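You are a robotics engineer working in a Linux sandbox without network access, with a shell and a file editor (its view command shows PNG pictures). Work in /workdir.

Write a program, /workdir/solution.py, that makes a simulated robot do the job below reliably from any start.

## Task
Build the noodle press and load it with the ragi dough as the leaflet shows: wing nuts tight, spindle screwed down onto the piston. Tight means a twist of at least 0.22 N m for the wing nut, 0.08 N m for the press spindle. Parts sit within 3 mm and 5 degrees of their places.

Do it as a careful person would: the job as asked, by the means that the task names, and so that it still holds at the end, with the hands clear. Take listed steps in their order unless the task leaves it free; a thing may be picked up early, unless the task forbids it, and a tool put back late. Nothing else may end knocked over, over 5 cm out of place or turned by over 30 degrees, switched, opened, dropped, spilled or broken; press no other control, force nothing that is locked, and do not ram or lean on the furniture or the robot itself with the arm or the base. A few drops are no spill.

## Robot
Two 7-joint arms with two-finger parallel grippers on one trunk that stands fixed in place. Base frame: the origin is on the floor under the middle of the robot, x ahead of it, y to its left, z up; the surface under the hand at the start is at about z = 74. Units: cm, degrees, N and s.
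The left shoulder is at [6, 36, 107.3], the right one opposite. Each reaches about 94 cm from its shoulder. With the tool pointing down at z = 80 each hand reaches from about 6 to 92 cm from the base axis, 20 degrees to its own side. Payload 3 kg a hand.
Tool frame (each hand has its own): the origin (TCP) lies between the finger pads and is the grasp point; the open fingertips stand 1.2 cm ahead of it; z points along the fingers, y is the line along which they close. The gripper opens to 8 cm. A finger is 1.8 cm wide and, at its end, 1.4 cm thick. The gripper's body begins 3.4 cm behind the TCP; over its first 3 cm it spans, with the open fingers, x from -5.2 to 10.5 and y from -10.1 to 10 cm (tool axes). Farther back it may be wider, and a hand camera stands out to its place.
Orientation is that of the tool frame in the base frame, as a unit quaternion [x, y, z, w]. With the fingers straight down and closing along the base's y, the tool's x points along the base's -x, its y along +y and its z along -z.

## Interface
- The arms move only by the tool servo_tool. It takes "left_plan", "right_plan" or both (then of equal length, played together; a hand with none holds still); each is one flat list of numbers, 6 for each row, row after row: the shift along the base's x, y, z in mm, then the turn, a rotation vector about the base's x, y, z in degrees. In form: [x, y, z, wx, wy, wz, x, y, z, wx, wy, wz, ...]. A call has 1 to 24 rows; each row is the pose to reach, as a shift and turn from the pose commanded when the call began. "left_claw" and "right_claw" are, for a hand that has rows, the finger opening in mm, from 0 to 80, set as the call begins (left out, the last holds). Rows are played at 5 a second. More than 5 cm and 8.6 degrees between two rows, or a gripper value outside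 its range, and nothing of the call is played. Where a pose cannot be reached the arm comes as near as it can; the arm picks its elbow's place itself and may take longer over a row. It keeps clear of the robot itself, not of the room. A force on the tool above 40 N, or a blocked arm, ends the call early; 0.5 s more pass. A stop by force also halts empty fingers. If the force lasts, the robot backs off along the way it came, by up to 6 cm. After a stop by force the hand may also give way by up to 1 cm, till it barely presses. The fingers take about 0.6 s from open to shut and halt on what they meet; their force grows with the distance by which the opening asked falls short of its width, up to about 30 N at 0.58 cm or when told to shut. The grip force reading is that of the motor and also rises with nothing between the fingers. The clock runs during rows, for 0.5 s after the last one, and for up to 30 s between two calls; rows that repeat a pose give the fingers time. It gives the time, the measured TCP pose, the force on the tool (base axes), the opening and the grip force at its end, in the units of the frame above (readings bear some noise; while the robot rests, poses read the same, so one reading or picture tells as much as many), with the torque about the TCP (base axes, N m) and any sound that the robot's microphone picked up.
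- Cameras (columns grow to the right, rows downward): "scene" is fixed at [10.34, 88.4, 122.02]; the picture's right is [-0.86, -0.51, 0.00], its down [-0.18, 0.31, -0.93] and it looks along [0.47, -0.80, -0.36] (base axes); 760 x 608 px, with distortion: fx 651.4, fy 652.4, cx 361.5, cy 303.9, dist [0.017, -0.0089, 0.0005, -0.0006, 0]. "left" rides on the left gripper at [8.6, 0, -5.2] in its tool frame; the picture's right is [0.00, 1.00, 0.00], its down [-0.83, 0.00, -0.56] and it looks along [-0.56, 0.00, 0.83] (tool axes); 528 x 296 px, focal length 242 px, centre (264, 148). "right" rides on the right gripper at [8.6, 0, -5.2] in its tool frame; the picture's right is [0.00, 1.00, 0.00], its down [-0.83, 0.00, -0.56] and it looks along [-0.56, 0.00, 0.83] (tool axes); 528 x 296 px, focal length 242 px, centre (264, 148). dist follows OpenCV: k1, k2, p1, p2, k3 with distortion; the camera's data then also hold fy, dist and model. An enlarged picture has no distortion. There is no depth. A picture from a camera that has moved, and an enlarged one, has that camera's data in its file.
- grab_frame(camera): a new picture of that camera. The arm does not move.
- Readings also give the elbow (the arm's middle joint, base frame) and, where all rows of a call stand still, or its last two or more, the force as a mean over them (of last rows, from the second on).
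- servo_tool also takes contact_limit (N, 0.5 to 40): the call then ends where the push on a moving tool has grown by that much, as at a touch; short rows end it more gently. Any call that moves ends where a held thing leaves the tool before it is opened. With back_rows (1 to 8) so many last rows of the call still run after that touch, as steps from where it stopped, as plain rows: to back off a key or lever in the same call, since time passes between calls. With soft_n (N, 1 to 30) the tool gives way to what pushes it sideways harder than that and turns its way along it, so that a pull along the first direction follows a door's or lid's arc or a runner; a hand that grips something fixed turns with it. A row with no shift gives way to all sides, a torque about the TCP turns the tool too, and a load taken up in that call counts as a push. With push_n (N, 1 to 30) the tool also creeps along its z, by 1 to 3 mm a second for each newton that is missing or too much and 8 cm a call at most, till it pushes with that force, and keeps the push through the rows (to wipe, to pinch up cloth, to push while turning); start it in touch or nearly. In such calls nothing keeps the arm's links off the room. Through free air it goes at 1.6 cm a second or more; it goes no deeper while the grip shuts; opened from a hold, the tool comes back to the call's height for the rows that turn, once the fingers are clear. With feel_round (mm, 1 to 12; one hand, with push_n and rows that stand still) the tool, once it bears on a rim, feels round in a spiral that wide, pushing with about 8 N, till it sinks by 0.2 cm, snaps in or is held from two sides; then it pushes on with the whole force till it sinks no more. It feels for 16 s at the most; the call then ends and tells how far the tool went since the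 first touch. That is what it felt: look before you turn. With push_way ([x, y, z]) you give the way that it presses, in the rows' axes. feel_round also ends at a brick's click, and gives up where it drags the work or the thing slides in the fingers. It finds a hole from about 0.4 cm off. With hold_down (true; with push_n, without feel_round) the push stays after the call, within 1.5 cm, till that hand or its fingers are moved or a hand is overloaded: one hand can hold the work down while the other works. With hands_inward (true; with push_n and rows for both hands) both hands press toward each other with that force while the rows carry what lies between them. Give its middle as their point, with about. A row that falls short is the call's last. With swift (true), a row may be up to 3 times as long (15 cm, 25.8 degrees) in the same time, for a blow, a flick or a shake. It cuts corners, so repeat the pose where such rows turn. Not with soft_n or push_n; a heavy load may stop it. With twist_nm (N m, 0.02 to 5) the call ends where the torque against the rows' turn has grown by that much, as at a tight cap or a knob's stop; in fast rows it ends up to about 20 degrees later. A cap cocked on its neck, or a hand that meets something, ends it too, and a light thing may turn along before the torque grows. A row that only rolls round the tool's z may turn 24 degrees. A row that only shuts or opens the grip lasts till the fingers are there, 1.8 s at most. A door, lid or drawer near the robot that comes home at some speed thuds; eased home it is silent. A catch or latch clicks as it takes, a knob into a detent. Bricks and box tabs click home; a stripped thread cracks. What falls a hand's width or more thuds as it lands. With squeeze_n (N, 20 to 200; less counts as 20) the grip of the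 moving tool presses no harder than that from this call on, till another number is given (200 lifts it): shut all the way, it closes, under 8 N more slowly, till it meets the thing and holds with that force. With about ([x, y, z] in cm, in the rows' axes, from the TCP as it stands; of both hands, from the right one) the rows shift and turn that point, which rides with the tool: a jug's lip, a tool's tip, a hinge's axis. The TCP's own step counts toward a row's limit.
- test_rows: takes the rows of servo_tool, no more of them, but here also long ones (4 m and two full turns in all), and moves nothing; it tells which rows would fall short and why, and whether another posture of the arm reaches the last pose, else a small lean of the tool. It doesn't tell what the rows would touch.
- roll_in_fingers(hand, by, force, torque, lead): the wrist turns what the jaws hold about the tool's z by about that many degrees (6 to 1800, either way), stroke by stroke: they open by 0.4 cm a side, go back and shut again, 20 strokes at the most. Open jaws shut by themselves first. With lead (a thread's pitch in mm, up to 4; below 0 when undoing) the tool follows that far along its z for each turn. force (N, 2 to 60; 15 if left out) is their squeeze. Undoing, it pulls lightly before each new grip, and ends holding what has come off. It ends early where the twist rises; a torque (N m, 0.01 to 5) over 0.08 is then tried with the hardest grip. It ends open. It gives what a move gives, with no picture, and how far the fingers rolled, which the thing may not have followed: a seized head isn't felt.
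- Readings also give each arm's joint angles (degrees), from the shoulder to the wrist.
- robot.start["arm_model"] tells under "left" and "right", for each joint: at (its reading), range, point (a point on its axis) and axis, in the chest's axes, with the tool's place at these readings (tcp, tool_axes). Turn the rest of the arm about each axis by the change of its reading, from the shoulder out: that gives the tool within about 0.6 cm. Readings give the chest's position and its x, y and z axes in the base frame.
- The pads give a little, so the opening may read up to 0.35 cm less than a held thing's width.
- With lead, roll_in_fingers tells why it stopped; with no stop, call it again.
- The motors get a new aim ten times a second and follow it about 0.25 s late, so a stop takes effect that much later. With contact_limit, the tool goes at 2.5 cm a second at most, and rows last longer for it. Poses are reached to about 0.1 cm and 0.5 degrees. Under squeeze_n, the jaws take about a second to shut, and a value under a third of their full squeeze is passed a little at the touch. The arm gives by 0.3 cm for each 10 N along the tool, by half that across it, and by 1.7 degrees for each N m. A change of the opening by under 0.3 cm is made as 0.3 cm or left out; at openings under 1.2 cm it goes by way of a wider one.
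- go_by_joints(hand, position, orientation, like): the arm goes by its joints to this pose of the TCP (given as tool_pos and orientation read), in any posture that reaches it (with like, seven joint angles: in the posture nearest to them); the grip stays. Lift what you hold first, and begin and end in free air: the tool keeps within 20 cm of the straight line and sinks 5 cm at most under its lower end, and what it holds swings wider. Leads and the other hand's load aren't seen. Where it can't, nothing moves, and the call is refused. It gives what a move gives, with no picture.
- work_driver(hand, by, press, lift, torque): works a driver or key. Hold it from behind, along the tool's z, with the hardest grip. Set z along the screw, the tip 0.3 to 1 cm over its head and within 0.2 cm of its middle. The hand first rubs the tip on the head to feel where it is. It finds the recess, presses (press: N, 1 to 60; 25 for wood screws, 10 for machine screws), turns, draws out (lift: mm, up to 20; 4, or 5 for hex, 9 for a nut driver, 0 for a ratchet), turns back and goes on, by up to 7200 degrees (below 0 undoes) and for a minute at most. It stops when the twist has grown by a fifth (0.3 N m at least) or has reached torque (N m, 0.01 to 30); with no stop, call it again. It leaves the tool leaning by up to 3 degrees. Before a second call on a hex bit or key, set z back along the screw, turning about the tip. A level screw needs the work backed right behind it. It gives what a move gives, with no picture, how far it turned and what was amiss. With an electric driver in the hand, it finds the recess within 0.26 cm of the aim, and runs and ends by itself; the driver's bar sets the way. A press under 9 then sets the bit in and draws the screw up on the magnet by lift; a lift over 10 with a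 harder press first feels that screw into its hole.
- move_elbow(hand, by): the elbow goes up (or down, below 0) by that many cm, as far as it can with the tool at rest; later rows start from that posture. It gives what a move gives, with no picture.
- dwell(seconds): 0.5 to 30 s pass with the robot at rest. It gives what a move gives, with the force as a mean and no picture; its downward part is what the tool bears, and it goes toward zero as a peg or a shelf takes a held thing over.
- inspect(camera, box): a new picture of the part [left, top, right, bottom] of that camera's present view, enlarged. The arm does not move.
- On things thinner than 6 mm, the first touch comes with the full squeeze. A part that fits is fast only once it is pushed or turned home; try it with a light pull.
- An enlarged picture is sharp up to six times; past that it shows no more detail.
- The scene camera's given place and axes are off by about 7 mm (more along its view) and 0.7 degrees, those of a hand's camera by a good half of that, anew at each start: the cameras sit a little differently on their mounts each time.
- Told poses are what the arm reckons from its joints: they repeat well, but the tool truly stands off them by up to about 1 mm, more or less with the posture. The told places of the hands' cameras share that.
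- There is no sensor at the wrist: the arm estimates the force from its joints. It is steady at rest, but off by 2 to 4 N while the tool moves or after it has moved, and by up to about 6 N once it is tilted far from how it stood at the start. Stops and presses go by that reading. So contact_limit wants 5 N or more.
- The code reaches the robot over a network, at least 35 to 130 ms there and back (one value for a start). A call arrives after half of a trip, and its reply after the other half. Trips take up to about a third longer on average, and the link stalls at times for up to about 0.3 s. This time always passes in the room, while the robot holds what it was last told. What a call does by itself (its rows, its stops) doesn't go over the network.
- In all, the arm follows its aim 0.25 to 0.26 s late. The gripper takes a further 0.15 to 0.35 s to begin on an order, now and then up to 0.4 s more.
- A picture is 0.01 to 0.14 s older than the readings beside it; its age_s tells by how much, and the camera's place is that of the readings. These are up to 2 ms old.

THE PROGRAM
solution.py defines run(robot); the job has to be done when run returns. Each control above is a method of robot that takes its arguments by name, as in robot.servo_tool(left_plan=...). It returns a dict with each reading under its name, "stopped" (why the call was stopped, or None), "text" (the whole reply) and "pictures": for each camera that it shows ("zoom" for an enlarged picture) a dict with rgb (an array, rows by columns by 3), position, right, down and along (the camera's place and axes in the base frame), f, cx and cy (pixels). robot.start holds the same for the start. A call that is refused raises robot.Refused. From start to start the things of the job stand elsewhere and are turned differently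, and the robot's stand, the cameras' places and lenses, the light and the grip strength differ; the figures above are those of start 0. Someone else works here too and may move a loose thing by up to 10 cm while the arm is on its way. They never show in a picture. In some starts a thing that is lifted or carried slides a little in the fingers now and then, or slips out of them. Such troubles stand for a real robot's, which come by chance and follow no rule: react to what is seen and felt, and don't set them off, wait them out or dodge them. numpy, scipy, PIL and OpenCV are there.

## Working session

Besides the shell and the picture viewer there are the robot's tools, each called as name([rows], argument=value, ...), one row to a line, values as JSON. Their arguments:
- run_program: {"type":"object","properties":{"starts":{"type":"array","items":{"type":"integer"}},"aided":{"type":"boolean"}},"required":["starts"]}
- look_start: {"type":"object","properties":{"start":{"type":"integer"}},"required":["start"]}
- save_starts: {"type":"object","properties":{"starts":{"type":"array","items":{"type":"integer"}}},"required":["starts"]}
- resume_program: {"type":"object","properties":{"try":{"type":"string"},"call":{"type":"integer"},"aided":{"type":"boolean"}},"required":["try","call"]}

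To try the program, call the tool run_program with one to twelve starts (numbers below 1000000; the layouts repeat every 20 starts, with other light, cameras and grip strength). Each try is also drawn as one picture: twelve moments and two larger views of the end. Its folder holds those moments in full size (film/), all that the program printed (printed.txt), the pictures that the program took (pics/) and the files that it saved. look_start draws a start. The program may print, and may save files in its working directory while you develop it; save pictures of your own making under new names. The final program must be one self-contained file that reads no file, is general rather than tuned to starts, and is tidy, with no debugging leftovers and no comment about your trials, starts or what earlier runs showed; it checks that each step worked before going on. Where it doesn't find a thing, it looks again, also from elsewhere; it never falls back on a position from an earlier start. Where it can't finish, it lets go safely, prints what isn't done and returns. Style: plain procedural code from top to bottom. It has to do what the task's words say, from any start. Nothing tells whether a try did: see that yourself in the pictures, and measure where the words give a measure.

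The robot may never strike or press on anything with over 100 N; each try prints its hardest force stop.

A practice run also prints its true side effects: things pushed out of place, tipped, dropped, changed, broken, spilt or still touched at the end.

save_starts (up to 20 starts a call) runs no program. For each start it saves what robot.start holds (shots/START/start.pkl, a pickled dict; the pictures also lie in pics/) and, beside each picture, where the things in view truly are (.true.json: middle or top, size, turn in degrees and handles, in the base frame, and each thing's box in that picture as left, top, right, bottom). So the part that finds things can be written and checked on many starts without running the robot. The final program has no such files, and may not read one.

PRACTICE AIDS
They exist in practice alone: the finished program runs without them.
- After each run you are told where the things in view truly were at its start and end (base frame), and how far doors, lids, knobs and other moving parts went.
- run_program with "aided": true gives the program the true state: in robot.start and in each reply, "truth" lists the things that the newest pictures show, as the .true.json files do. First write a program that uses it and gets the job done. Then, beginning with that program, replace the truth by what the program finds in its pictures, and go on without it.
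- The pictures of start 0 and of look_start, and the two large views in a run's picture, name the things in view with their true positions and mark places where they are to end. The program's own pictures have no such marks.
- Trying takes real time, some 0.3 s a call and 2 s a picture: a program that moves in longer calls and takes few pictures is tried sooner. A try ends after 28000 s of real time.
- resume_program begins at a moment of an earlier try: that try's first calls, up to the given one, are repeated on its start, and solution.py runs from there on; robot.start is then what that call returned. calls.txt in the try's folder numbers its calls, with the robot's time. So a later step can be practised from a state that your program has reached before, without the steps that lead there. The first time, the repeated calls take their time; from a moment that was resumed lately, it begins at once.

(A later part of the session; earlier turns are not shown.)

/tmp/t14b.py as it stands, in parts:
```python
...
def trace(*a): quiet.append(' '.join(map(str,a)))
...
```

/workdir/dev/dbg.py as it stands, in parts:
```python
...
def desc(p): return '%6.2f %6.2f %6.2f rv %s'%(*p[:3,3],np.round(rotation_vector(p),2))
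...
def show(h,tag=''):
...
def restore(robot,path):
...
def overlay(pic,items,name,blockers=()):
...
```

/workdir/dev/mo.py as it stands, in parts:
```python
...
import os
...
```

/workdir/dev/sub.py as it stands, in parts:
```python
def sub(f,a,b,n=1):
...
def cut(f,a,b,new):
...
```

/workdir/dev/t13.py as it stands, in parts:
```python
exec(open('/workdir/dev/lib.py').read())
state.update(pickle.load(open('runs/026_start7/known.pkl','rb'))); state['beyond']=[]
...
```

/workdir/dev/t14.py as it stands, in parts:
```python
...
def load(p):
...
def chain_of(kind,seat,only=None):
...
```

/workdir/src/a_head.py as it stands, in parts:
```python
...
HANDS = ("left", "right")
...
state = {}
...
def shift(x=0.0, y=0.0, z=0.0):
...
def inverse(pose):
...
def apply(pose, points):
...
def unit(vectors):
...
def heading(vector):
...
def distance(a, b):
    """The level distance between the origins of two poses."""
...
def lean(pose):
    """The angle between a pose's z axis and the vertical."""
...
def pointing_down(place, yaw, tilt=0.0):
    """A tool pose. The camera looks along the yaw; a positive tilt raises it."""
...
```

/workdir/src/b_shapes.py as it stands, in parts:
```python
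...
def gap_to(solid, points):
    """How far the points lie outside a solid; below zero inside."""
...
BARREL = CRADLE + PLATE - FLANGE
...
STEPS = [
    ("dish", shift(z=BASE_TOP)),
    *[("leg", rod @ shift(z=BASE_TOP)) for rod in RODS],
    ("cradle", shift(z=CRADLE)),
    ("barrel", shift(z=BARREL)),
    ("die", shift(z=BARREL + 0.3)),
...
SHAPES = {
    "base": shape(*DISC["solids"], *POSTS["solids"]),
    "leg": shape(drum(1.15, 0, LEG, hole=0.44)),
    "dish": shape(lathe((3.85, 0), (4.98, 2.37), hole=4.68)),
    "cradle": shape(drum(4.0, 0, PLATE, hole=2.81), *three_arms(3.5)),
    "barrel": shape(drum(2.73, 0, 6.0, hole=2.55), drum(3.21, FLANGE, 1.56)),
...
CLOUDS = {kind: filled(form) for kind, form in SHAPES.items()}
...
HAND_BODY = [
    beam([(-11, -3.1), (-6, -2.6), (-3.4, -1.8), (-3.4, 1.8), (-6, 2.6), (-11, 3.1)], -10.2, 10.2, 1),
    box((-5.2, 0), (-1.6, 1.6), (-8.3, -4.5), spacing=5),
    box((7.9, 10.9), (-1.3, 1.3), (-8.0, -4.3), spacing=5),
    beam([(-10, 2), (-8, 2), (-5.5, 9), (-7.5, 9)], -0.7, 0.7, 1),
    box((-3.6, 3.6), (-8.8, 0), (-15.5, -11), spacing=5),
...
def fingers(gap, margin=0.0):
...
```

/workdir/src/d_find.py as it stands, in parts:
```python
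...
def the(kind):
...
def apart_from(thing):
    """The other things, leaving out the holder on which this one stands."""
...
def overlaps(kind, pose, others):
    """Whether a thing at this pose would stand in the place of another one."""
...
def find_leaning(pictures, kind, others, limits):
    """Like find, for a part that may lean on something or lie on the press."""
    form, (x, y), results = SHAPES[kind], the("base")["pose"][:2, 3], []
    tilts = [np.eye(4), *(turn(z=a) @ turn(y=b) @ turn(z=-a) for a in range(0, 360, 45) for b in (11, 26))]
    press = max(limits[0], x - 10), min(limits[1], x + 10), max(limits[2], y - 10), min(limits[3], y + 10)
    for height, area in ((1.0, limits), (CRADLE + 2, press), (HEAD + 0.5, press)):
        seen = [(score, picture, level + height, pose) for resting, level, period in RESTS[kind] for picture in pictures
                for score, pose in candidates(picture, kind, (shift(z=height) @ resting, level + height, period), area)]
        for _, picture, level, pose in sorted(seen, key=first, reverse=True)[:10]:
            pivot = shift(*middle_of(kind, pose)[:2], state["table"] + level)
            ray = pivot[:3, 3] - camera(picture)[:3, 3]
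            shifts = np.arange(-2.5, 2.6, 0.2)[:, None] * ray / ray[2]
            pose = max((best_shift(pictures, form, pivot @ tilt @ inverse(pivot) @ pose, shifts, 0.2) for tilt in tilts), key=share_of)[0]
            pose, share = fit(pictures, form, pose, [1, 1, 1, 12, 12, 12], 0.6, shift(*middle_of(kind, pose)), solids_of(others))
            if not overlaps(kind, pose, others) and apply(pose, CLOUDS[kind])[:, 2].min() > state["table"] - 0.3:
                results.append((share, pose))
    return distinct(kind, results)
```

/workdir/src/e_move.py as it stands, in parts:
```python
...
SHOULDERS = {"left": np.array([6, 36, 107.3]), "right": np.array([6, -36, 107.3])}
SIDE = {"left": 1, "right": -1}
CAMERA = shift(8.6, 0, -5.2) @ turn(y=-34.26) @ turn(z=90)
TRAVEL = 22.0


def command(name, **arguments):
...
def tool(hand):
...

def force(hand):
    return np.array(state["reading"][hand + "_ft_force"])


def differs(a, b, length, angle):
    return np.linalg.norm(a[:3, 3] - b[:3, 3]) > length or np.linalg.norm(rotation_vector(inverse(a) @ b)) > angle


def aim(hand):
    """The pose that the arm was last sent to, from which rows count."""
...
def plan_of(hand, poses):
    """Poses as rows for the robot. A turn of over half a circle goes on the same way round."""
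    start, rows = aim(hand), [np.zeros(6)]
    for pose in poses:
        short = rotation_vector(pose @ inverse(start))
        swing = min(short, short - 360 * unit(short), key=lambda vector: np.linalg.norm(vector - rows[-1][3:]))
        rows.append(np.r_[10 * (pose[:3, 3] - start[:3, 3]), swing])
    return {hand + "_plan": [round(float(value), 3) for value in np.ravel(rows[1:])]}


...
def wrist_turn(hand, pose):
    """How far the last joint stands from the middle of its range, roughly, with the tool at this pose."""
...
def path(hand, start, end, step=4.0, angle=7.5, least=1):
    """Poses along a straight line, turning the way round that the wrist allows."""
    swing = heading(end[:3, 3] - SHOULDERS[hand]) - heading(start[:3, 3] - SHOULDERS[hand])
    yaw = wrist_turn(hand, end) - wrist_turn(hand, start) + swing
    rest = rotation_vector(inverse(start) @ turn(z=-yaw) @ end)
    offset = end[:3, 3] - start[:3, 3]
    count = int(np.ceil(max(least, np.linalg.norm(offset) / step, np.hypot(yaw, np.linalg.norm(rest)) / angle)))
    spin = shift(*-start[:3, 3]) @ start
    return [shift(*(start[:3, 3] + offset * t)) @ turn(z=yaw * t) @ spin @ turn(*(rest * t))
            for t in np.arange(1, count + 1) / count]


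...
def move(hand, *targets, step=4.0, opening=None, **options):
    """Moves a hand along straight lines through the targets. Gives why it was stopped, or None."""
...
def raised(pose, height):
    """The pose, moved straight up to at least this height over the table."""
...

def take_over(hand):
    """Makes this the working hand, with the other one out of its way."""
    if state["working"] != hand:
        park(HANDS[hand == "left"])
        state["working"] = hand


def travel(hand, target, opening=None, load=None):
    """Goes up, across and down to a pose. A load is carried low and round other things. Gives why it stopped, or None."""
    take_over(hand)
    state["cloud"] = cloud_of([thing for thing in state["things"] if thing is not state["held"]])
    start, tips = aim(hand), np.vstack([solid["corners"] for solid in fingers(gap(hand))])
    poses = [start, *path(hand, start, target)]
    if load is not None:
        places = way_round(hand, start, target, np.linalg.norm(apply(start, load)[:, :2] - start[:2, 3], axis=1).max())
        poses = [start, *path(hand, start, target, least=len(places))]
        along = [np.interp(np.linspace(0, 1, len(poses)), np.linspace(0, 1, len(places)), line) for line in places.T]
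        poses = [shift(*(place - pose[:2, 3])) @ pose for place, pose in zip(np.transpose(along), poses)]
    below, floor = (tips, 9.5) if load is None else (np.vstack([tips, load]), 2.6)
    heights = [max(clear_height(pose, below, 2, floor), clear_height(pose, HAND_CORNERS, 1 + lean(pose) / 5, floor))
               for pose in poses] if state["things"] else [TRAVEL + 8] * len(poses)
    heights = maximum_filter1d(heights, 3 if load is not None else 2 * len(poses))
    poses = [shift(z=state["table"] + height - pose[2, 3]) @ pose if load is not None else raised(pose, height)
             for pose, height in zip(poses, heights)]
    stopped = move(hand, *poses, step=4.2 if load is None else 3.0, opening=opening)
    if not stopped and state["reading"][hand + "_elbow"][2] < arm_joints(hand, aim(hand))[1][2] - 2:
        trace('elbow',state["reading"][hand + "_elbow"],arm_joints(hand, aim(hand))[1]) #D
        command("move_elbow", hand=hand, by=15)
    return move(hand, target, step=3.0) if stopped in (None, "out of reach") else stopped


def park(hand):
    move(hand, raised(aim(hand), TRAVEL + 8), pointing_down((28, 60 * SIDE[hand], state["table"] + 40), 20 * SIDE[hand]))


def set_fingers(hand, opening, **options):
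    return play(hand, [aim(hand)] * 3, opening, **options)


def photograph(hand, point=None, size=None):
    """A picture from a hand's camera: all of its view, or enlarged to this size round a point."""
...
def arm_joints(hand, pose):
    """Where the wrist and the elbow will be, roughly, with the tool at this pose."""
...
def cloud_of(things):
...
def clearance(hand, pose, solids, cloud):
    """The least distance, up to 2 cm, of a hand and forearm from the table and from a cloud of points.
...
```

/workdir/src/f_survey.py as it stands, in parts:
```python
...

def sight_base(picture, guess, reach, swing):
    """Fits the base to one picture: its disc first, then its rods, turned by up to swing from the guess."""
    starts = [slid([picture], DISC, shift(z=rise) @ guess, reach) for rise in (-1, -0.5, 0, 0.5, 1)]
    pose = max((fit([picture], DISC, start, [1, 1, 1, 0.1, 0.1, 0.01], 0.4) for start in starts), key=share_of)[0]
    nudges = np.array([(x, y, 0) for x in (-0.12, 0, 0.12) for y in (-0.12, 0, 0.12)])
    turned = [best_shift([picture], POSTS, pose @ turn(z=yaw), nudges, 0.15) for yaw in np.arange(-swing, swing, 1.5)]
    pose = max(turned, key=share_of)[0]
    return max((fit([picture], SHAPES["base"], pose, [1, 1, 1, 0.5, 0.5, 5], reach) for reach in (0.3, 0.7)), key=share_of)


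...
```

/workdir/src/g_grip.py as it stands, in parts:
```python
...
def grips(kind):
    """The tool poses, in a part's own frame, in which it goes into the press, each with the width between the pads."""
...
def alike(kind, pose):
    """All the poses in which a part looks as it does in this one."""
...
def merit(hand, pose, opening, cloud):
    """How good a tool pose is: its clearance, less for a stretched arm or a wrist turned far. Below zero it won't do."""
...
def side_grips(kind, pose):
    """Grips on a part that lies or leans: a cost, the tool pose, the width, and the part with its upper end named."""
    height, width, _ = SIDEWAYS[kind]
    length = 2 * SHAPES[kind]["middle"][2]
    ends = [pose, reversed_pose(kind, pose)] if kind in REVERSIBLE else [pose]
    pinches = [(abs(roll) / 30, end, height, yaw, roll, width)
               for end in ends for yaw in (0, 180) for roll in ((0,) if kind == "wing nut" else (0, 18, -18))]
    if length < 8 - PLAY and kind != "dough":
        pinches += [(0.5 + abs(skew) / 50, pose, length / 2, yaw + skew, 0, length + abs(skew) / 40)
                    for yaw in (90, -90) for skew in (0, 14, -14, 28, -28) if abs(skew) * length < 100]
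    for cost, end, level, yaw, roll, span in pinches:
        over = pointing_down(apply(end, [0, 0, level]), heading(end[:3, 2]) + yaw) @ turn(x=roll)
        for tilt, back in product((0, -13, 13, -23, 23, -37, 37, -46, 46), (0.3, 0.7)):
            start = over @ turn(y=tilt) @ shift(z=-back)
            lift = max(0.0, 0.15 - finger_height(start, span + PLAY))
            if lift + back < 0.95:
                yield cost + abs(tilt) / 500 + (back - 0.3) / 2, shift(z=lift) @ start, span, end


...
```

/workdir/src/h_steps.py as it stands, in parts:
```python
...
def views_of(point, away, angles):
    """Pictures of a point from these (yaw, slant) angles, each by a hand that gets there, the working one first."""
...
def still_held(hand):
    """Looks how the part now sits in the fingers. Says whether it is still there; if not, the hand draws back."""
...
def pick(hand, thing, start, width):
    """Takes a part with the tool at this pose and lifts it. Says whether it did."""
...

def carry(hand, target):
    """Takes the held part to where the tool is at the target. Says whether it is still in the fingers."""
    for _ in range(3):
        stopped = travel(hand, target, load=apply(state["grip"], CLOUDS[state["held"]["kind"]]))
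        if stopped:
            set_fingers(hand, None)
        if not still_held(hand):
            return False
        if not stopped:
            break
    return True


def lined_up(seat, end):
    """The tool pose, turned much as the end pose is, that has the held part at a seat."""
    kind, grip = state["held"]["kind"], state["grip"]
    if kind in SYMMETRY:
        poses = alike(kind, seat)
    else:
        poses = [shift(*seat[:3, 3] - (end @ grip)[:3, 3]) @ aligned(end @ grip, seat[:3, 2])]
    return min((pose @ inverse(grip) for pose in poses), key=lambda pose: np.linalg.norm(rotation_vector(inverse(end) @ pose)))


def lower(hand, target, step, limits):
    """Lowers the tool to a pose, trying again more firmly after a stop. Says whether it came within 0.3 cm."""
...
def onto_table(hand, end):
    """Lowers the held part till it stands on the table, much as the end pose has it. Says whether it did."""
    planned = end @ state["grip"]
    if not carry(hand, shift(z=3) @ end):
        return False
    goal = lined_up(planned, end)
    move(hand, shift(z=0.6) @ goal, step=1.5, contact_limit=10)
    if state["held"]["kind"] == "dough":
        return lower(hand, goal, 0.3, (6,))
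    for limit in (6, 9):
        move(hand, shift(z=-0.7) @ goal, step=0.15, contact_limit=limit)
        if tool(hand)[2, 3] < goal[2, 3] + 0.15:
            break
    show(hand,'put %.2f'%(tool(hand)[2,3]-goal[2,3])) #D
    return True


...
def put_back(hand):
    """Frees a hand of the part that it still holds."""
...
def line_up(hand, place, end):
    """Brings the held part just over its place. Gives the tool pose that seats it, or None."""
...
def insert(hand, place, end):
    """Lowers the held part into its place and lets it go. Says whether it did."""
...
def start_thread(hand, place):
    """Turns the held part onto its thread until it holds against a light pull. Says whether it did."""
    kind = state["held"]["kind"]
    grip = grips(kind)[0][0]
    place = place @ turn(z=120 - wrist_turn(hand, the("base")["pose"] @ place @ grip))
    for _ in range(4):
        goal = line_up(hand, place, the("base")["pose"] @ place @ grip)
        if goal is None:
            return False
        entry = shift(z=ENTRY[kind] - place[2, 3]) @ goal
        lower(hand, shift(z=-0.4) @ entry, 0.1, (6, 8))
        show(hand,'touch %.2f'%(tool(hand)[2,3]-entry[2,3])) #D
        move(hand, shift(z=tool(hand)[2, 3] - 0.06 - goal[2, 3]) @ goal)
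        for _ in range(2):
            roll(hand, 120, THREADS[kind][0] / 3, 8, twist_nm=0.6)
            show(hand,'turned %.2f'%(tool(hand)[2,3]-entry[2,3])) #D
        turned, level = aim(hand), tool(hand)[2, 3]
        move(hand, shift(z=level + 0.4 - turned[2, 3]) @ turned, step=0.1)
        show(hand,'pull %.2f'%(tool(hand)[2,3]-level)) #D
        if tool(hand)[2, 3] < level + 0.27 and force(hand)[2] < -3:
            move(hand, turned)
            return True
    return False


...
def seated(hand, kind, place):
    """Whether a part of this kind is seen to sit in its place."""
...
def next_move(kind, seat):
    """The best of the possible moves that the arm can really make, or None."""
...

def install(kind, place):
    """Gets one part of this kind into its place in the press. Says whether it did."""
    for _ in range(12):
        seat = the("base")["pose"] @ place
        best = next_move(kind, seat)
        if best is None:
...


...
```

```bash
cd /workdir && head -24 runs/034_start0/printed.txt
```

```text
park left [ 28.  60. 114.] [-15 -48 -25 146 -19  80  -8] elbow [-13  35 134] model [ -5.  24. 136.]
to park
    right [ 40. -40. 109.] [ -4 -38  -3 151  -2  67   1] elbow [ -7 -36 137] model [ -7. -34. 137.]
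    right [ 34. -50. 112.] [-12 -46 -12 152  -8  74  -5] elbow [-11 -34 135] model [ -9. -29. 135.]
    right [ 28. -60. 114.] [-20 -46 -21 146 -15  78 -12] elbow [-12 -33 135] model [ -4. -25. 136.]
back
    right [ 32. -53. 112.] [-16 -48 -15 152 -11  75  -9] elbow [-12 -33 134] model [ -8. -26. 135.]
    right [ 35. -47. 109.] [-10 -45  -9 155  -7  70  -5] elbow [-11 -35 135] model [ -9. -30. 136.]
    right [ 39. -40. 107.] [ -3 -39  -4 155  -3  64  -2] elbow [ -8 -36 137] model [ -8. -34. 137.]
    right [ 43. -33. 105.] [  3 -31   1 153   1  58   1] elbow [ -3 -36 139] model [ -3. -37. 139.]
    right [ 46. -27. 102.] [  7 -20   6 147   2  53   3] elbow [  3 -36 140] model [  3. -37. 140.]
    right [ 50. -20. 100.] [ 10  -8  10 139   2  49   5] elbow [  9 -34 140] model [ 10. -35. 140.]
elbow right [ 50. -20. 100.] [ 10  -8  10 139   2  49   5] elbow [  9 -34 140] model [  9. -35. 140.]
gbj  1.1s
gbj right [ 50. -20. 108.] [ 19 -14   1 133   0  61   6] elbow [  6 -36 140] model [  6. -36. 140.]
near
    right [ 44. -24. 104.] [ 17 -24   0 148   0  55   9] elbow [  1 -37 140] model [  1. -37. 140.]
    right [ 39. -28. 100.] [ 14 -33  -1 162   0  51  11] elbow [ -4 -39 138] model [ -4. -38. 138.]
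    right [ 36. -30.  98.] [ 12 -38  -2 168  -1  49  12] elbow [ -7 -39 137] model [ -7. -38. 137.]
far left
    right [ 40. -23.  98.] [ 18 -25   3 159   2  46  14] elbow [  0 -38 139] model [  0. -38. 139.]
    right [ 43. -16.  98.] [ 21 -14   7 149   2  45  16] elbow [  6 -35 140] model [  6. -36. 140.]
    right [47. -9. 98.] [ 23  -2  10 136   1  46  18] elbow [ 12 -32 139] model [ 12. -32. 139.]
    right [51. -2. 98.] [ 26   9  12 122  -2  50  19] elbow [ 17 -29 137] model [ 16. -28. 137.]
```

```bash
cd /workdir && cat > /tmp/a.py <<'E'
exec(open('dev/t14.py').read().split("if __name__")[0])
p='runs/033_start15/s14.pkl'
load(p)
print([(h,desc(q)) for h,q in pickle.load(open(p,'rb'))['beyond']])
for t in state['things']:
    if 'place' not in t: print(t['kind'],desc(t['pose']),'%.0f'%heading(t['pose'][:3,2]),lean(t['pose']))
seat=the('base')['pose']@STEPS[15][1]
print(desc(seat))
th=[t for t in state['things'] if t['kind']=='wing nut' and 'place' not in t][0]
print(chain_of('wing nut',seat),quiet)
load(p); cloud=cloud_of(apart_from(th))
for h in HANDS:
  for q in alike('wing nut',seat):
    e=shift(z=0.6)@q@grips('wing nut')[0][0]; print(h,merit(h,e,2.76,cloud),wrist_turn(h,e),clearance(h,e,HAND_BODY+fingers(2.76),cloud))
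E
python /tmp/a.py
```

```text
[('left', ' 37.60 -16.85  75.63 rv [-166.3    40.84   33.83]')]
leaflet  71.19  12.99  74.18 rv [-0.    1.37  1.15] 1 1.370443557942445
pad  58.03  38.58  74.00 rv [0. 0. 0.] 0 0.0
spindle  42.95  53.36  74.80 rv [ -0.02   0.02 138.97] 111 0.023184600446541383
block  42.95  53.36  74.00 rv [0. 0. 0.] 0 0.0
saucer  35.40  -1.11  74.00 rv [0. 0. 0.] 0 0.0
wing nut  72.05  28.42  75.34 rv [  6.77  53.1  110.71] 52 44.98022286507051
 49.78  13.69  89.13 rv [  -0.     -0.   -122.05]
None []
left 0.6943903907900021 -50.0486482887236 0.9499999999996487
left 0.7056096092093831 129.95135171127635 0.9499999999996487
right -1.0 144.33336885109543 0.9499999999996487
right 0.7896295901651027 -35.6666311489046 0.9499999999996487
```

```bash
cd /workdir && awk -F'[][ ]' '$2>=578' runs/033_start15/trace.txt | grep -v "stroke\|tighten\|turned\|held\|STOP\|elbow" | cut -c1-200 | head -50; grep -n "^\[[0-9]* [0-9]*\] wing nut" runs/033_start15/trace.txt
```

```text
[578 752] spot find wing nut [ 50.74 -15.86  74.88] lean 90 0.70
[578 752] spot find wing nut [ 49.98 -14.49  74.86] lean 90 0.28
[578 752] spot find wing nut [38.9  -2.43 74.8 ] lean 90 0.26
[578 752] spot find_leaning wing nut [ 50.73 -15.85  74.88] lean 90 0.70
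[578 752] LOOKED wing nut True near [ 50.3  -17.59  74.87] est [ 50.74 -15.86  74.88] 90 [([50.8, -15.8, 74.9], 90), ([35.3, 20.9, 74.9], 90)]
[578 752] relay wing nut left cost -0.42 lean 10 tool 23>57 width 4.1 [ 50.45 -11.83  75.92]
[585 770] sight wing nut   0.05   0.05   0.08 rv [0.2  0.47 0.97] 0.96
[587 772] sight wing nut  -0.03   0.09   0.14 rv [ 0.41  0.24 -0.47] 0.93
[599 788] spot find wing nut [ 50.65 -15.79  74.9 ] lean 90 0.71
[599 788] spot find wing nut [37.3  -3.62 74.9 ] lean 89 0.30
[599 788] spot find wing nut [38.96 -0.12 75.05] lean 0 0.29
[599 788] LOOKED wing nut True near [ 50.7  -16.93  74.88] est [ 50.65 -15.79  74.9 ] 90 [([50.8, -15.8, 74.9], 90), ([35.3, 20.9, 74.9], 90)]
[599 788] relay wing nut left cost -0.37 lean 18 tool 23>49 width 4.1 [50.83 -5.99 76.08]
[604 795] sight wing nut  -0.07   0.04  -0.03 rv [0.25 0.15 0.6 ] 0.94
[606 798] sight wing nut   0.01   0.06   0.16 rv [ 0.21 -0.07 -0.26] 0.92
[618 814] spot find wing nut [37.36 -3.61 74.88] lean 89 0.30
[618 814] spot find wing nut [ 49.94 -14.38  74.88] lean 90 0.29
[618 814] spot find wing nut [39.38 -1.52 74.93] lean 90 0.25
[669 872] spot find wing nut [69.39 15.73 74.83] lean 90 0.21
[669 872] spot find wing nut [69.84 27.97 74.78] lean 90 0.16
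[669 872] spot find wing nut [56.91  7.22 74.86] lean 90 0.05
[681 900] spot find wing nut [64.17  4.51 74.85] lean 90 0.25
[681 900] spot find wing nut [65.94  5.64 75.09] lean 0 0.24
[681 900] spot find wing nut [50.    7.22 75.1 ] lean 0 0.01
[681 900] spot find_leaning wing nut [64.01  4.6  75.14] lean 86 0.28
[681 900] spot find_leaning wing nut [49.34 15.94 91.28] lean 66 0.25
[681 900] spot find_leaning wing nut [50.86 27.28 90.31] lean 73 0.24
[731 961] spot find wing nut [71.22 33.67 74.89] lean 90 0.33
[731 961] spot find wing nut [34.45 22.09 74.83] lean 90 0.28
[731 961] spot find wing nut [38.72 -2.75 74.91] lean 89 0.27
[743 989] spot find wing nut [70.84 33.58 74.86] lean 90 0.21
[743 989] spot find wing nut [80.46 32.95 74.83] lean 90 0.16
[743 989] spot find wing nut [80.9  35.1  74.86] lean 90 0.13
[743 989] spot find_leaning wing nut [72.53 29.03 76.12] lean 45 0.77
[743 989] spot find_leaning wing nut [71.66 29.68 77.28] lean 79 0.33
[743 989] spot find_leaning wing nut [71.37 18.73 77.63] lean 61 0.32
[743 989] LOOKED wing nut True near [ 50.74 -16.94  74.91] est [72.53 29.03 76.12] 45 [([50.8, -15.8, 74.9], 90), ([35.3, 20.9, 74.9], 90)]
[743 989] relay wing nut left cost -0.37 lean 18 tool 23>50 width 4.1 [52.34 -1.55 76.09]
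[748 1005] sight wing nut   0.02   0.05   0.12 rv [-0.13 -0.38 -2.58] 0.93
[750 1007] sight wing nut  -0.01   0.09   0.09 rv [ 0.32 -0.58 -0.02] 0.91
[752 1011] gripped p [35.36 21.3  75.75] rv [-15.67 -19.75 -86.91] F [-0.3, 0.1, 0.6] Tz 0.26 gap 4.03 44.0
[760 1023] put -0.01 p [52.66 -1.75 76.08] rv [ 30.35  31.54 -94.08] F [-0.7, 0.5, 1.6] Tz 0.23 gap 4.03 44.1
[767 1031] sight wing nut   0.02   0.49   0.07 rv [0.01 0.02 4.32] 0.75
[769 1033] sight wing nut   0.12   0.03   0.14 rv [-0.01  0.01  0.85] 0.82
[771 1037] gripped p [52.65 -2.03 75.52] rv [-0.11  0.57 -9.06] F [-0.1, 1.3, 2.8] Tz 0.17 gap 1.63 43.9
[779 1043] press   0.03  -0.02   0.01 rv [ 0.    0.02 -0.4 ] 0.82
[780 1045] err [ 0.15 -0.06  0.32] [-0.61 -0.02 -0.09]
[782 1048] touch -0.11 p [60.32 19.41 91.38] rv [-1.55  1.19 56.87] F [1.4, 0.1, 1.9] Tz 0.26 gap 1.63 43.8
[786 1058] pull 0.01 p [60.04 19.25 91.3 ] rv [  0.35   1.77 176.44] F [-3.0, -1.0, -3.7] Tz 0.19 gap 1.63 43.7
[877 1211] seated wing nut  -0.00   0.08   0.06 rv [ 0.22 -0.46  0.76] 0.82
20:[89 120] wing nut  35.30  19.70  74.87 rv [   0.85 -124.93 -123.09] 0.81
21:[89 120] wing nut  36.12 -16.08  74.87 rv [81.01 48.12 49.2 ] 0.77
22:[89 120] wing nut  66.40   3.21  74.78 rv [  43.22 -100.26  -99.24] 0.77
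```

```bash
cd /workdir && grep -h "\] pull" runs/03[0-3]*/trace.txt | sed 's/.*pull \([-0-9.]*\).*F \[[^,]*,[^,]*, \([-0-9.]*\)\].*gap \([0-9.]*\).*/\1,\2/' | tr '\n' ' '; echo; grep -h "\] touch" runs/03[0-3]*/trace.txt | awk '{print $4}' | tr '\n' ' '; echo; grep -h "\] put" runs/03[0-3]*/trace.txt | awk '{print $4}' | tr '\n' ' '; echo;  grep -h "seated wing\|seated spindle" runs/03[2-3]*/trace.txt | awk '{print $NF}' | tr '\n' ' '
```

```text
0.00,-11.2 0.01,-10.5 0.00,-7.1 0.00,-9.3 0.00,-10.5 0.01,-10.4 0.00,-10.7 0.00,-11.9 0.01,-11.1 0.01,-10.6 0.01,-8.8 0.00,-10.5 0.01,-11.8 0.00,-9.9 0.01,-15.6 0.01,-10.3 0.00,-11.4 0.00,-4.9 0.00,-6.9 0.00,-7.2 0.00,-11.4 0.00,-8.6 0.01,-8.0 0.00,-7.0 0.00,-11.5 0.00,-9.0 0.00,-10.2 0.00,-11.5 0.00,-13.3 0.00,-11.9 0.00,-10.5 0.01,-9.0 0.00,-9.2 0.01,-10.3 0.00,-13.0 0.01,-3.7 0.00,-4.1 0.01,-11.7 
-0.17 -0.14 -0.16 -0.09 -0.14 -0.17 -0.17 -0.16 -0.15 -0.17 -0.10 -0.21 -0.20 -0.15 -0.13 0.01 -0.19 -0.12 -0.12 -0.20 -0.28 -0.16 -0.17 -0.14 -0.27 -0.11 -0.16 -0.09 -0.16 -0.08 -0.26 -0.15 -0.26 -0.09 -0.20 -0.11 -0.15 -0.15 
0.08 -0.20 0.02 -0.33 0.04 0.00 0.04 -0.17 -0.05 -0.02 -0.15 -0.08 -0.19 0.01 -0.04 -0.22 -0.09 0.08 -0.01 0.05 0.08 0.00 -0.06 1.19 -0.02 0.19 -0.11 0.10 -0.03 15.10 -0.32 0.01 -0.05 0.03 10.49 -0.02 0.02 0.21 0.15 -0.11 -0.09 -0.11 0.07 0.16 -0.01 -0.30 -0.20 -0.03 
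0.26 0.41 0.60 0.59 0.75 0.86 0.88 0.80 0.72 0.90 0.84 0.82 0.84 0.80 0.88 0.82 0.84 0.83 0.79 0.85 0.79 0.61 0.73 0.81 0.87 0.85 0.80 0.83 0.91 0.82 0.82 0.81 
```

```bash
cd /workdir && for k in dish leg cradle barrel sleeve "head plate" spindle; do echo -n "$k: "; grep -h "seated $k" runs/03[2-3]*/trace.txt | awk '{print $NF}' | sort -n | head -8 | tr '\n' ' '; echo; done; grep -h -A1 "seated wing.* 0.[2-5][0-9]$" runs/03[2-3]*/trace.txt | cut -c1-120
cat > /tmp/e.py <<'E'
import sys; sys.path.insert(0,'/workdir/dev')
from sub import *
cut('e_move.py','def take_over(hand):','def travel(','''def swing(hand, target):
    """Goes by the joints to high over a target. This puts the elbow on top and unwinds the shoulder."""
    move(hand, raised(aim(hand), HIGH))
    offset = (target[:3, 3] - SHOULDERS[hand])[:2]
    reach = float(np.clip(np.linalg.norm(offset), 32, 66))
    place = (*SHOULDERS[hand][:2] + reach * unit(offset), state["table"] + HIGH + 2)
    pose = pointing_down(place, heading(target[:3, 1]) - 90)
    posture = [-SIDE[hand] * heading(offset), 1.9 * (reach - 55), 0, 120, 0, 65, SIDE[hand] * wrist_turn(hand, pose) - 45]
    try:
        command("go_by_joints", hand=hand, position=pose[:3, 3].tolist(), like=posture,
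                orientation=Rotation.from_matrix(pose[:3, :3]).as_quat().tolist())
        state["aim"][hand] = None
    except state["robot"].Refused:
        trace('REFUSED swing',hand,desc(aim(hand)),desc(pose),__import__('sys').exc_info()[1]) #D
        move(hand, pose)


def park(hand):
    pose = pointing_down((28, 60 * SIDE[hand], state["table"] + HIGH), 20 * SIDE[hand])
    if differs(tool(hand), pose, 4, 10):
        swing(hand, pose)


def approach(hand, target):
    """Makes this the working hand, with the other one out of its way, and swings it near a far target if it is empty."""
    if state["working"] != hand:
        park(HANDS[hand == "left"])
        state["working"] = hand
    wound = abs(state["reading"][hand + "_joint angles"][2]) > 25
    if not state["held"] and (wound or distance(tool(hand), target) > 22):
        swing(hand, target)


''')
sub('e_move.py','''    take_over(hand)
    state["cloud"]''','''    approach(hand, target)
    state["cloud"]''')
cut('e_move.py','    if not stopped and state["reading"][hand + "_elbow"]','    return move(hand, target, step=3.0)','''    if abs(state["reading"][hand + "_joint angles"][2]) > 45: trace('elbow',state["reading"][hand + "_joint angles"],state["reading"][hand + "_elbow"],arm_joints(hand, aim(hand))[1]) #D
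''')
cut('e_move.py','def park(hand):\n    move(hand, raised(aim(hand), TRAVEL + 8)','def set_fingers','')
sub('e_move.py','''    take_over(hand)
    targets =''','''    approach(hand, poses[0])
    targets =''')
sub('e_move.py','TRAVEL = 22.0\n','TRAVEL = 22.0\nHIGH = 35.0\n')
sub('e_move.py','[TRAVEL + 8] * len(poses)','[HIGH] * len(poses)')
sub('e_move.py','''        swing = min(short, short - 360 * unit(short), key=lambda vector: np.linalg.norm(vector - rows[-1][3:]))
        rows.append(np.r_[10 * (pose[:3, 3] - start[:3, 3]), swing])''','''        angles = min(short, short - 360 * unit(short), key=lambda vector: np.linalg.norm(vector - rows[-1][3:]))
        rows.append(np.r_[10 * (pose[:3, 3] - start[:3, 3]), angles])''')
sub('e_move.py','''    swing = heading(end[:3, 3] - SHOULDERS[hand]) - heading(start[:3, 3] - SHOULDERS[hand])
    yaw = wrist_turn(hand, end) - wrist_turn(hand, start) + swing''','''    sweep = heading(end[:3, 3] - SHOULDERS[hand]) - heading(start[:3, 3] - SHOULDERS[hand])
    yaw = wrist_turn(hand, end) - wrist_turn(hand, start) + sweep''')
sub('f_survey.py','def sight_base(picture, guess, reach, swing):','def sight_base(picture, guess, reach, sweep):')
sub('f_survey.py','up to swing from','up to sweep from')
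sub('f_survey.py','np.arange(-swing, swing, 1.5)','np.arange(-sweep, sweep, 1.5)')
# carry / onto_table: never let go short of the table
cut('h_steps.py','def carry(hand, target):','def lined_up','''def carry(hand, target):
    """Takes the held part to where the tool is at the target. Says whether it got there in the fingers."""
    for _ in range(3):
        stopped = travel(hand, target, load=apply(state["grip"], CLOUDS[state["held"]["kind"]]))
        if stopped:
            set_fingers(hand, None)
        if not still_held(hand):
            return False
        if not stopped:
            return True
    state["beyond"].append((hand, shift(z=-3) @ target))
    return False


''')
sub('h_steps.py','''        if tool(hand)[2, 3] < goal[2, 3] + 0.15:
            break
    show(hand,'put %.2f'%(tool(hand)[2,3]-goal[2,3])) #D
    return True
''','''        if tool(hand)[2, 3] < goal[2, 3] + 0.15:
            break
    show(hand,'put %.2f'%(tool(hand)[2,3]-goal[2,3])) #D
    return tool(hand)[2, 3] < goal[2, 3] + 0.6
''')
sub('h_steps.py','''        if tool(hand)[2, 3] < level + 0.27 and force(hand)[2] < -3:''','''        if tool(hand)[2, 3] < level + 0.2:''')
cut('e_move.py','def force(hand):','def differs','')
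sub('d_find.py','''            if not overlaps(kind, pose, others) and apply(pose, CLOUDS[kind])[:, 2].min() > state["table"] - 0.3:
                results.append((share, pose))''','''            points = apply(pose, CLOUDS[kind])
            printed = np.median(gap_to(SHAPES["leaflet"]["solids"][0], apply(inverse(the("leaflet")["pose"]), points))) < 2.5
            if not printed and not overlaps(kind, pose, others) and points[:, 2].min() > state["table"] - 0.3:
                results.append((share, pose))''')
sub('g_grip.py','''    length = 2 * SHAPES[kind]["middle"][2]
    ends =''','''    length = 1.45 if kind == "wing nut" else 2 * SHAPES[kind]["middle"][2]
    ends =''')
sub('h_steps.py','''def install(kind, place):''','''def press_flat():
    """Presses down a die that has landed cocked in the barrel, with the spindle for a rod."""
    place = shift(z=BARREL + 0.55)
    best = next_move("spindle", the("base")["pose"] @ place)
    if best is not None and best[2]:
        spindle, (hand, start, end, width), _ = best
        goal = line_up(hand, place, end) if pick(hand, spindle, start, width) else None
        if goal is not None:
            lower(hand, shift(z=-0.1) @ goal, 0.4, (6, 9, 12))
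            show(hand,'pressed %.2f'%(tool(hand)[2,3]-goal[2,3])) #D
        put_back(hand)


def install(kind, place):''')
E
python /tmp/e.py && grep -n "force(" src/*.py; cat > dev/x15.py <<'E'
def run(robot):
    restore(robot,'/workdir/runs/033_start11/s06.pkl'); state['reading']={**state['reading'],**robot.start}; state['aim']={}
    hand=state['working']
    c=the('base')['pose'][:3,3]+[0,0,BARREL+1]
    for pic in views_of(c,20,((0,2),)): pic=photograph(state['working'],c,8); overlay(pic,[],'before')
    press_flat()
    for pic in views_of(c,20,((0,2),)): pic=photograph(state['working'],c,8); overlay(pic,[],'after')
    trace(seated(state['working'],'die',STEPS[6][1]))
E
./build.sh dev/x15.py; sed -n 275,279p runs/033_start11/calls.txt
```

```text
dish: 0.88 0.89 0.89 0.90 0.91 0.92 0.93 0.93 
leg: 0.86 0.88 0.88 0.89 0.89 0.90 0.90 0.90 
cradle: 0.89 0.89 0.91 0.91 0.91 0.91 0.91 0.92 
barrel: 0.87 0.88 0.88 0.88 0.88 0.89 0.90 0.90 
sleeve: 0.63 0.74 0.76 0.77 0.77 0.80 0.88 0.88 
head plate: 0.87 0.88 0.88 0.89 0.90 0.90 0.91 0.91 
spindle: 0.79 0.84 0.87 0.88 0.88 0.91 
[549 783] seated wing nut  -0.00   0.06   0.01 rv [-0.03 -0.15 -0.17] 0.26
[552 786] seated wing nut  -0.11  -0.04  -0.00 rv [-0.05 -0.05 -0.52] 0.41
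[555 790] seated wing nut   0.02   0.14   0.02 rv [ 0.23  0.09 -1.01] 0.60
--
[709 1037] seated wing nut  -0.02  -0.10   0.10 rv [-0.04  0.65  0.84] 0.59
[712 1041] seated wing nut   0.00  -0.10   0.01 rv [ 0.09 -0.09  0.34] 0.75
275 385.4 s servo_tool
276 386.4 s servo_tool
277 386.4 s inspect
278 386.7 s test_rows
279 386.8 s test_rows
```

resume_program(try="033_start11", call=277, aided=true)

```text
start 11: the program ran to its end; ended at 455 s after 54 calls; force stops 0; side effects: none; picture: runs/035_start11/film.png
truly, at the start (base frame, cm): press base middle [63.0, 25.0, 82.0], turned -90.0 degrees; steel noodle dish middle [44.9, 20.7, 75.2], turned 39.0 degrees; barrel cradle middle [72.2, 43.9, 75.8], turned -99.0 degrees; head plate middle [74.3, 61.3, 75.0], turned 4.0 degrees; press barrel middle [62.9, -18.5, 77.0], turned -113.0 degrees; noodle die middle [60.0, -6.4, 74.6], turned 125.0 degrees; ragi dough middle [49.1, 4.3, 75.9], turned -96.0 degrees; brass piston middle [52.1, -4.8, 75.6], turned -78.0 degrees; black press leg middle [76.2, 21.2, 76.7], turned 104.0 degrees; steel press sleeve middle [47.2, -11.3, 77.1], turned -72.0 degrees; black press leg middle [64.8, 11.5, 76.7], turned -20.0 degrees; steel press sleeve middle [84.0, 1.1, 77.1], turned 145.0 degrees; black press leg middle [78.0, 14.8, 76.7], turned -84.0 degrees; steel press sleeve middle [73.5, -5.0, 77.1], turned -53.0 degrees; wing nut middle [81.3, 26.6, 74.9], turned -137.0 degrees; wing nut middle [70.2, 6.3, 74.9], turned -129.0 degrees
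truly, at the end (base frame, cm): press base middle [63.0, 25.0, 82.0], turned -90.0 degrees; steel noodle dish middle [62.9, 25.0, 77.0], turned -19.0 degrees; barrel cradle middle [64.6, 25.0, 81.7], turned -90.0 degrees; head plate middle [74.3, 61.3, 75.0], turned 4.0 degrees; press barrel middle [63.0, 25.0, 83.9], turned -24.0 degrees; noodle die middle [62.8, 25.0, 82.5], turned 152.0 degrees; ragi dough middle [49.1, 4.3, 75.9], turned -96.0 degrees; brass piston middle [52.1, -4.8, 75.6], turned -78.0 degrees; black press leg middle [59.6, 19.1, 78.5], turned 93.0 degrees; steel press sleeve middle [47.2, -11.3, 77.1], turned -72.0 degrees; black press leg middle [69.8, 25.0, 78.5], turned -14.0 degrees; steel press sleeve middle [84.0, 1.1, 77.1], turned 145.0 degrees; black press leg middle [59.6, 30.9, 78.5], turned -54.0 degrees; steel press sleeve middle [73.5, -5.0, 77.1], turned -53.0 degrees; wing nut middle [81.3, 26.6, 74.9], turned -137.0 degrees; wing nut middle [70.2, 6.3, 74.9], turned -129.0 degrees
```

```bash
cd /workdir && cut -c1-200 runs/035_start11/trace.txt | tail -42; python dev/mo.py 2 runs/035_start11/o*_before.jpg runs/035_start11/o*_after.jpg runs/035_start11/o*_press.jpg runs/035_start11/o*_block.jpg
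```

```text
[288 398] sight spindle   0.07  -0.04   0.17 rv [-0.    0.03  0.23] 0.90
[290 400] sight spindle   0.10   0.00   0.16 rv [0.   0.01 0.11] 0.89
[292 404] gripped p [48.72 54.13 82.6 ] rv [  0.12   0.   -54.51] F [1.2, -1.1, -1.5] Tz 0.17 gap 1.9 24.0
[293 404] held spindle   0.00  -0.09  -0.12 rv [-0.12 -1.08 -0.71] 0.66 gap 1.9 no truth
[295 405] held spindle   0.01  -0.02  -0.01 rv [-0.47  0.43  0.11] 0.84 gap 1.9 no truth
[299 412] held spindle   0.01   0.04   0.07 rv [-0.44  0.2  -0.15] 0.84 gap 1.9 no truth
[301 412] press   0.01   0.01  -0.02 rv [-0.01  0.02 -0.06] 0.85
[302 414] err [ 0.05 -0.01  0.42] [ 0.02 -0.01 -0.19]
[304 420] pressed -0.08 p [62.99 24.94 89.2 ] rv [-0.92  0.57 -1.49] F [1.7, 0.5, -2.0] Tz 0.14 gap 1.9 23.7
[309 428] held spindle   0.02   0.03   0.02 rv [ 0.84 -7.87 -0.37] 0.69 gap 1.9 no truth
[310 428] block  48.61  54.22  74.04 rv [ 0. -0.  0.] 0.9914893617021276
[313 433] down 0.03 p [48.67 54.19 82.73] rv [-1.73  8.41 17.85] F [0.4, 0.2, -1.7] Tz 0.18 gap 1.9 24.4
[322 444] seated die  -0.04  -0.02  -0.05 rv [ 0.01 -0.01 -0.21] 0.59
[325 446] seated die  -0.03  -0.02   0.00 rv [ 0.02  0.01 -0.  ] 0.59
[328 450] seated die  -0.14   0.11  -0.01 rv [-0.04 -0.02 -0.13] 0.36
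[331 455] seated die  -0.01  -0.11   0.02 rv [-0.02 -0.01  0.16] 0.29
[331 455] False
```

View /tmp/m1.png

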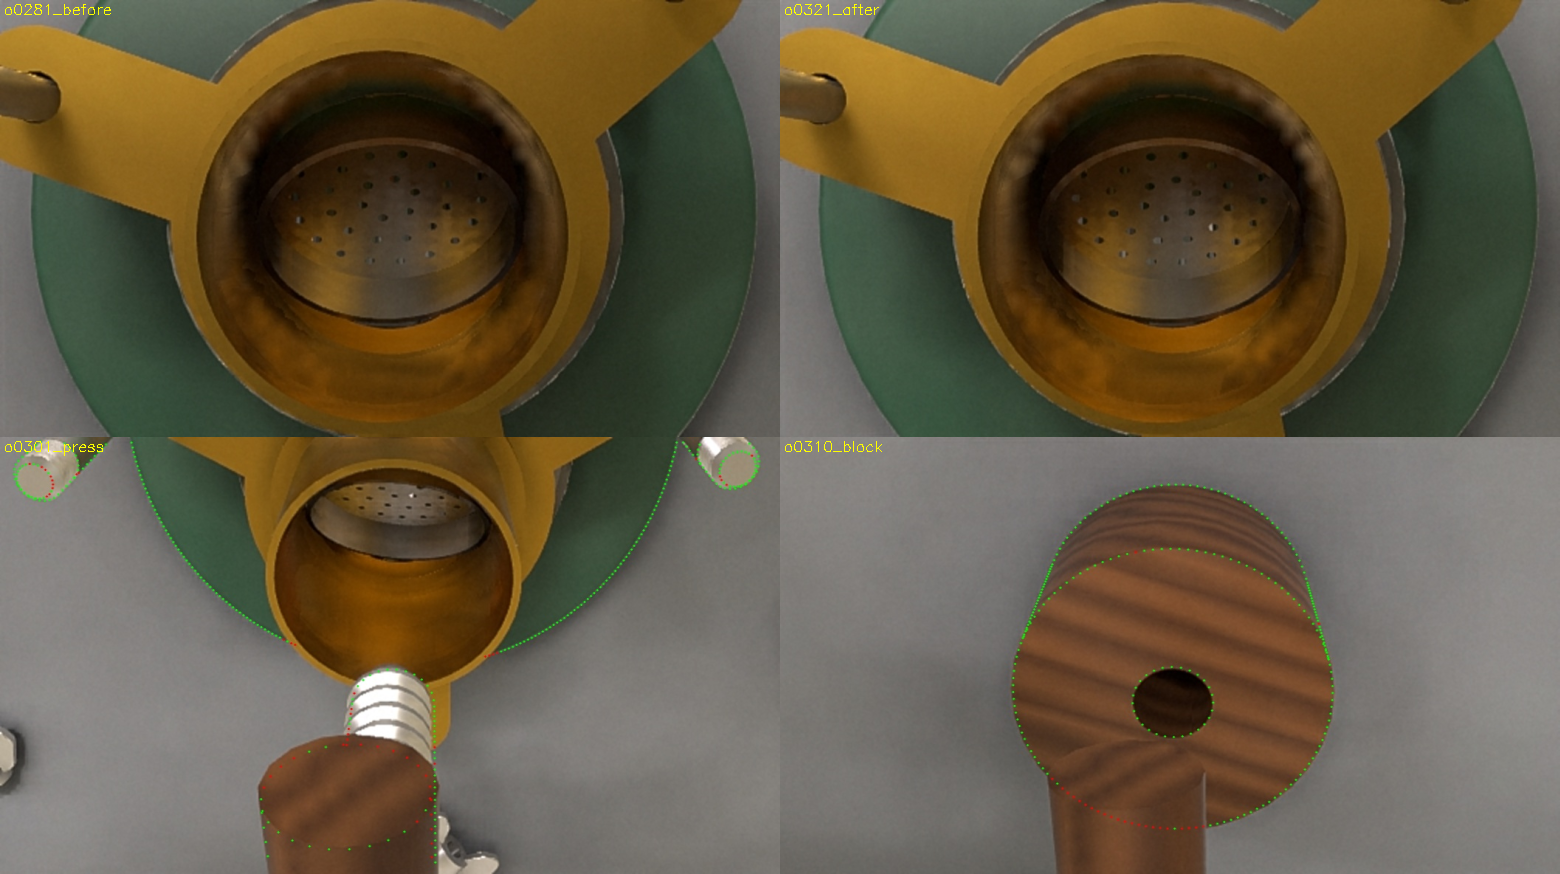

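```bash
cd /workdir && for d in runs/03[23]_start*; do grep -A12 "gripped" $d/trace.txt | grep "held die" | tail -1 | sed 's/.*gap//' | tr '\n' ' '; grep -B4 -m1 "seated die" $d/trace.txt | grep "\] err\|down" | cut -d']' -f2-4 | tr '\n' ' '; echo; done | cut -c1-220; python dev/mo.py 3 $(for s in 0 6 10 11 12 13; do n=$(grep -B6 -m1 "seated die" runs/033_start$s/trace.txt | grep "\] press" | sed 's/\[\([0-9]*\) .*/\1/'); ls runs/033_start$s/o0${n}_press.jpg; done)
```

```text
 4.57 TRUE err [ 0.13 -0.07  0.13] in tool [ 0.19 -0.06  1.04] tilt 1/0.2  err [ 0.01 -0.08  0.37] [ 0.18 -0.16  0.11]  down 0.02 p [61.59  4.59 88.26] rv [ 0.    0.12 36.25] F [1.0, -1.4, 1.9 
 4.58 TRUE err [0.09 0.03 0.  ] in tool [0.08 0.03 0.94] tilt 0/0.4  err [0.   0.01 0.33] [-0.01 -0.42  0.1 ]  down -0.04 p [46.22  8.84 88.2 ] rv [-0.47 -0.71 46.31] F [0.2, -0.7, -0.8 
 4.55 TRUE err [ 0.06  0.03 -0.06] in tool [0.05 0.   0.91] tilt 0/0.3  err [-0.02 -0.05  0.39] [-0.3   0.03  0.08]  down 0.04 p [47.15  9.56 88.28] rv [-0.35  0.35 44.3 ] F [-1.1, 0.0, 1.1 
 4.5 TRUE err [ 0.14 -0.04 -0.03] in tool [0.03 0.04 0.92] tilt 0/0.3  err [-0.01 -0.07  0.4 ] [ 0.31 -0.09 -0.03]  down 0.05 p [46.46 19.41 88.29] rv [ 0.36 -0.36 60.1 ] F [2.3, -0.7, -0.3 
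 4.5 TRUE err [ 0.2   0.06 -0.01] in tool [0.31 0.06 0.9 ] tilt 1/0.3  err [-0.02 -0.07  0.42] [ 0.05 -0.29 -0.37]  down 0.04 p [67.38 14.11 88.28] rv [  0.12   0.58 -17.02] F [-0.7, -1.4, 2.3 
 4.56 TRUE err [0.02 0.09 0.05] in tool [0.08 0.07 1.01] tilt 0/0.1  err [ 0.03 -0.04  0.41] [0.09 0.07 0.07]  down 0.02 p [46.25  7.36 88.26] rv [ 0.    0.12 49.54] F [0.1, 0.4, 1.7 
 4.59 TRUE err [-0.13 -0.17 -0.14] in tool [-0.18 -0.11  0.88] tilt 1/0.2  err [-0.07 -0.01  0.47] [-0.18 -0.25  0.1 ]  down 0.01 p [61.31  4.53 88.25] rv [-0.12 -1.05 36.62] F [-1.5, 0.3, 2.1 
 4.52 TRUE err [ 0.16 -0.12 -0.04] in tool [ 0.18 -0.07  0.85] tilt 1/0.3  err [ 0.06 -0.12  0.39] [0.04 0.37 0.09]  down 0.05 p [61.19  4.79 88.29] rv [  0.12   1.27 -29.54] F [-0.3, -1.0, 0.1 
 4.62 TRUE err [0.12 0.06 0.  ] in tool [ 0.23 -0.    0.86] tilt 1/0.1  err [-0.09 -0.08  0.42] [ 0.07 -0.09 -0.17]  down 0.03 p [62.97 24.91 88.27] rv [ -0.11   1.03 -15.06] F [2.1, -1.6, 1.1 
 4.58 TRUE err [-0.02  0.13 -0.02] in tool [0.08 0.09 0.94] tilt 0/0.4  err [0.12 0.05 0.35] [ 0.43  0.01 -0.36]  down 0.01 p [47.19 16.29 88.25] rv [ 0.71 -0.71 49.9 ] F [1.3, -0.3, 2.2 
 4.55 TRUE err [ 0.17 -0.01 -0.02] in tool [ 0.14 -0.03  0.88] tilt 0/0.2  err [-0.06 -0.09  0.46] [-0.2  -0.03  0.42]  down 0.05 p [56.29 16.06 88.29] rv [-0.35  0.24 45.03] F [2.0, -2.0, -2.0 
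 4.52 TRUE err [ 0.02  0.04 -0.03] in tool [-0.03  0.06  0.96] tilt 0/0.4  err [ 0.05 -0.07  0.42] [-0.23 -0.12 -0.25]  down 0.01 p [59.27  1.19 88.25] rv [-0.23  0.   29.29] F [-0.7, 1.3, 0.0 
 4.46 TRUE err [-0.02  0.09  0.06] in tool [-0.    0.09  1.46] tilt 0/0.4  err [0.02 0.   0.41] [ 0.05 -0.25 -0.16]  down 0.00 p [53.39 19.36 88.24] rv [  0.12  -0.23 -17.02] F [-1.4, 0.6, 2.2 
 4.55 TRUE err [0.17 0.01 0.03] in tool [0.09 0.09 0.98] tilt 1/0.5  err [0.01 0.   0.44] [-0.38 -0.08 -0.02]  down 0.04 p [46.53 19.58 88.28] rv [-0.96  0.6  60.  ] F [1.8, -0.2, 0.0 
```

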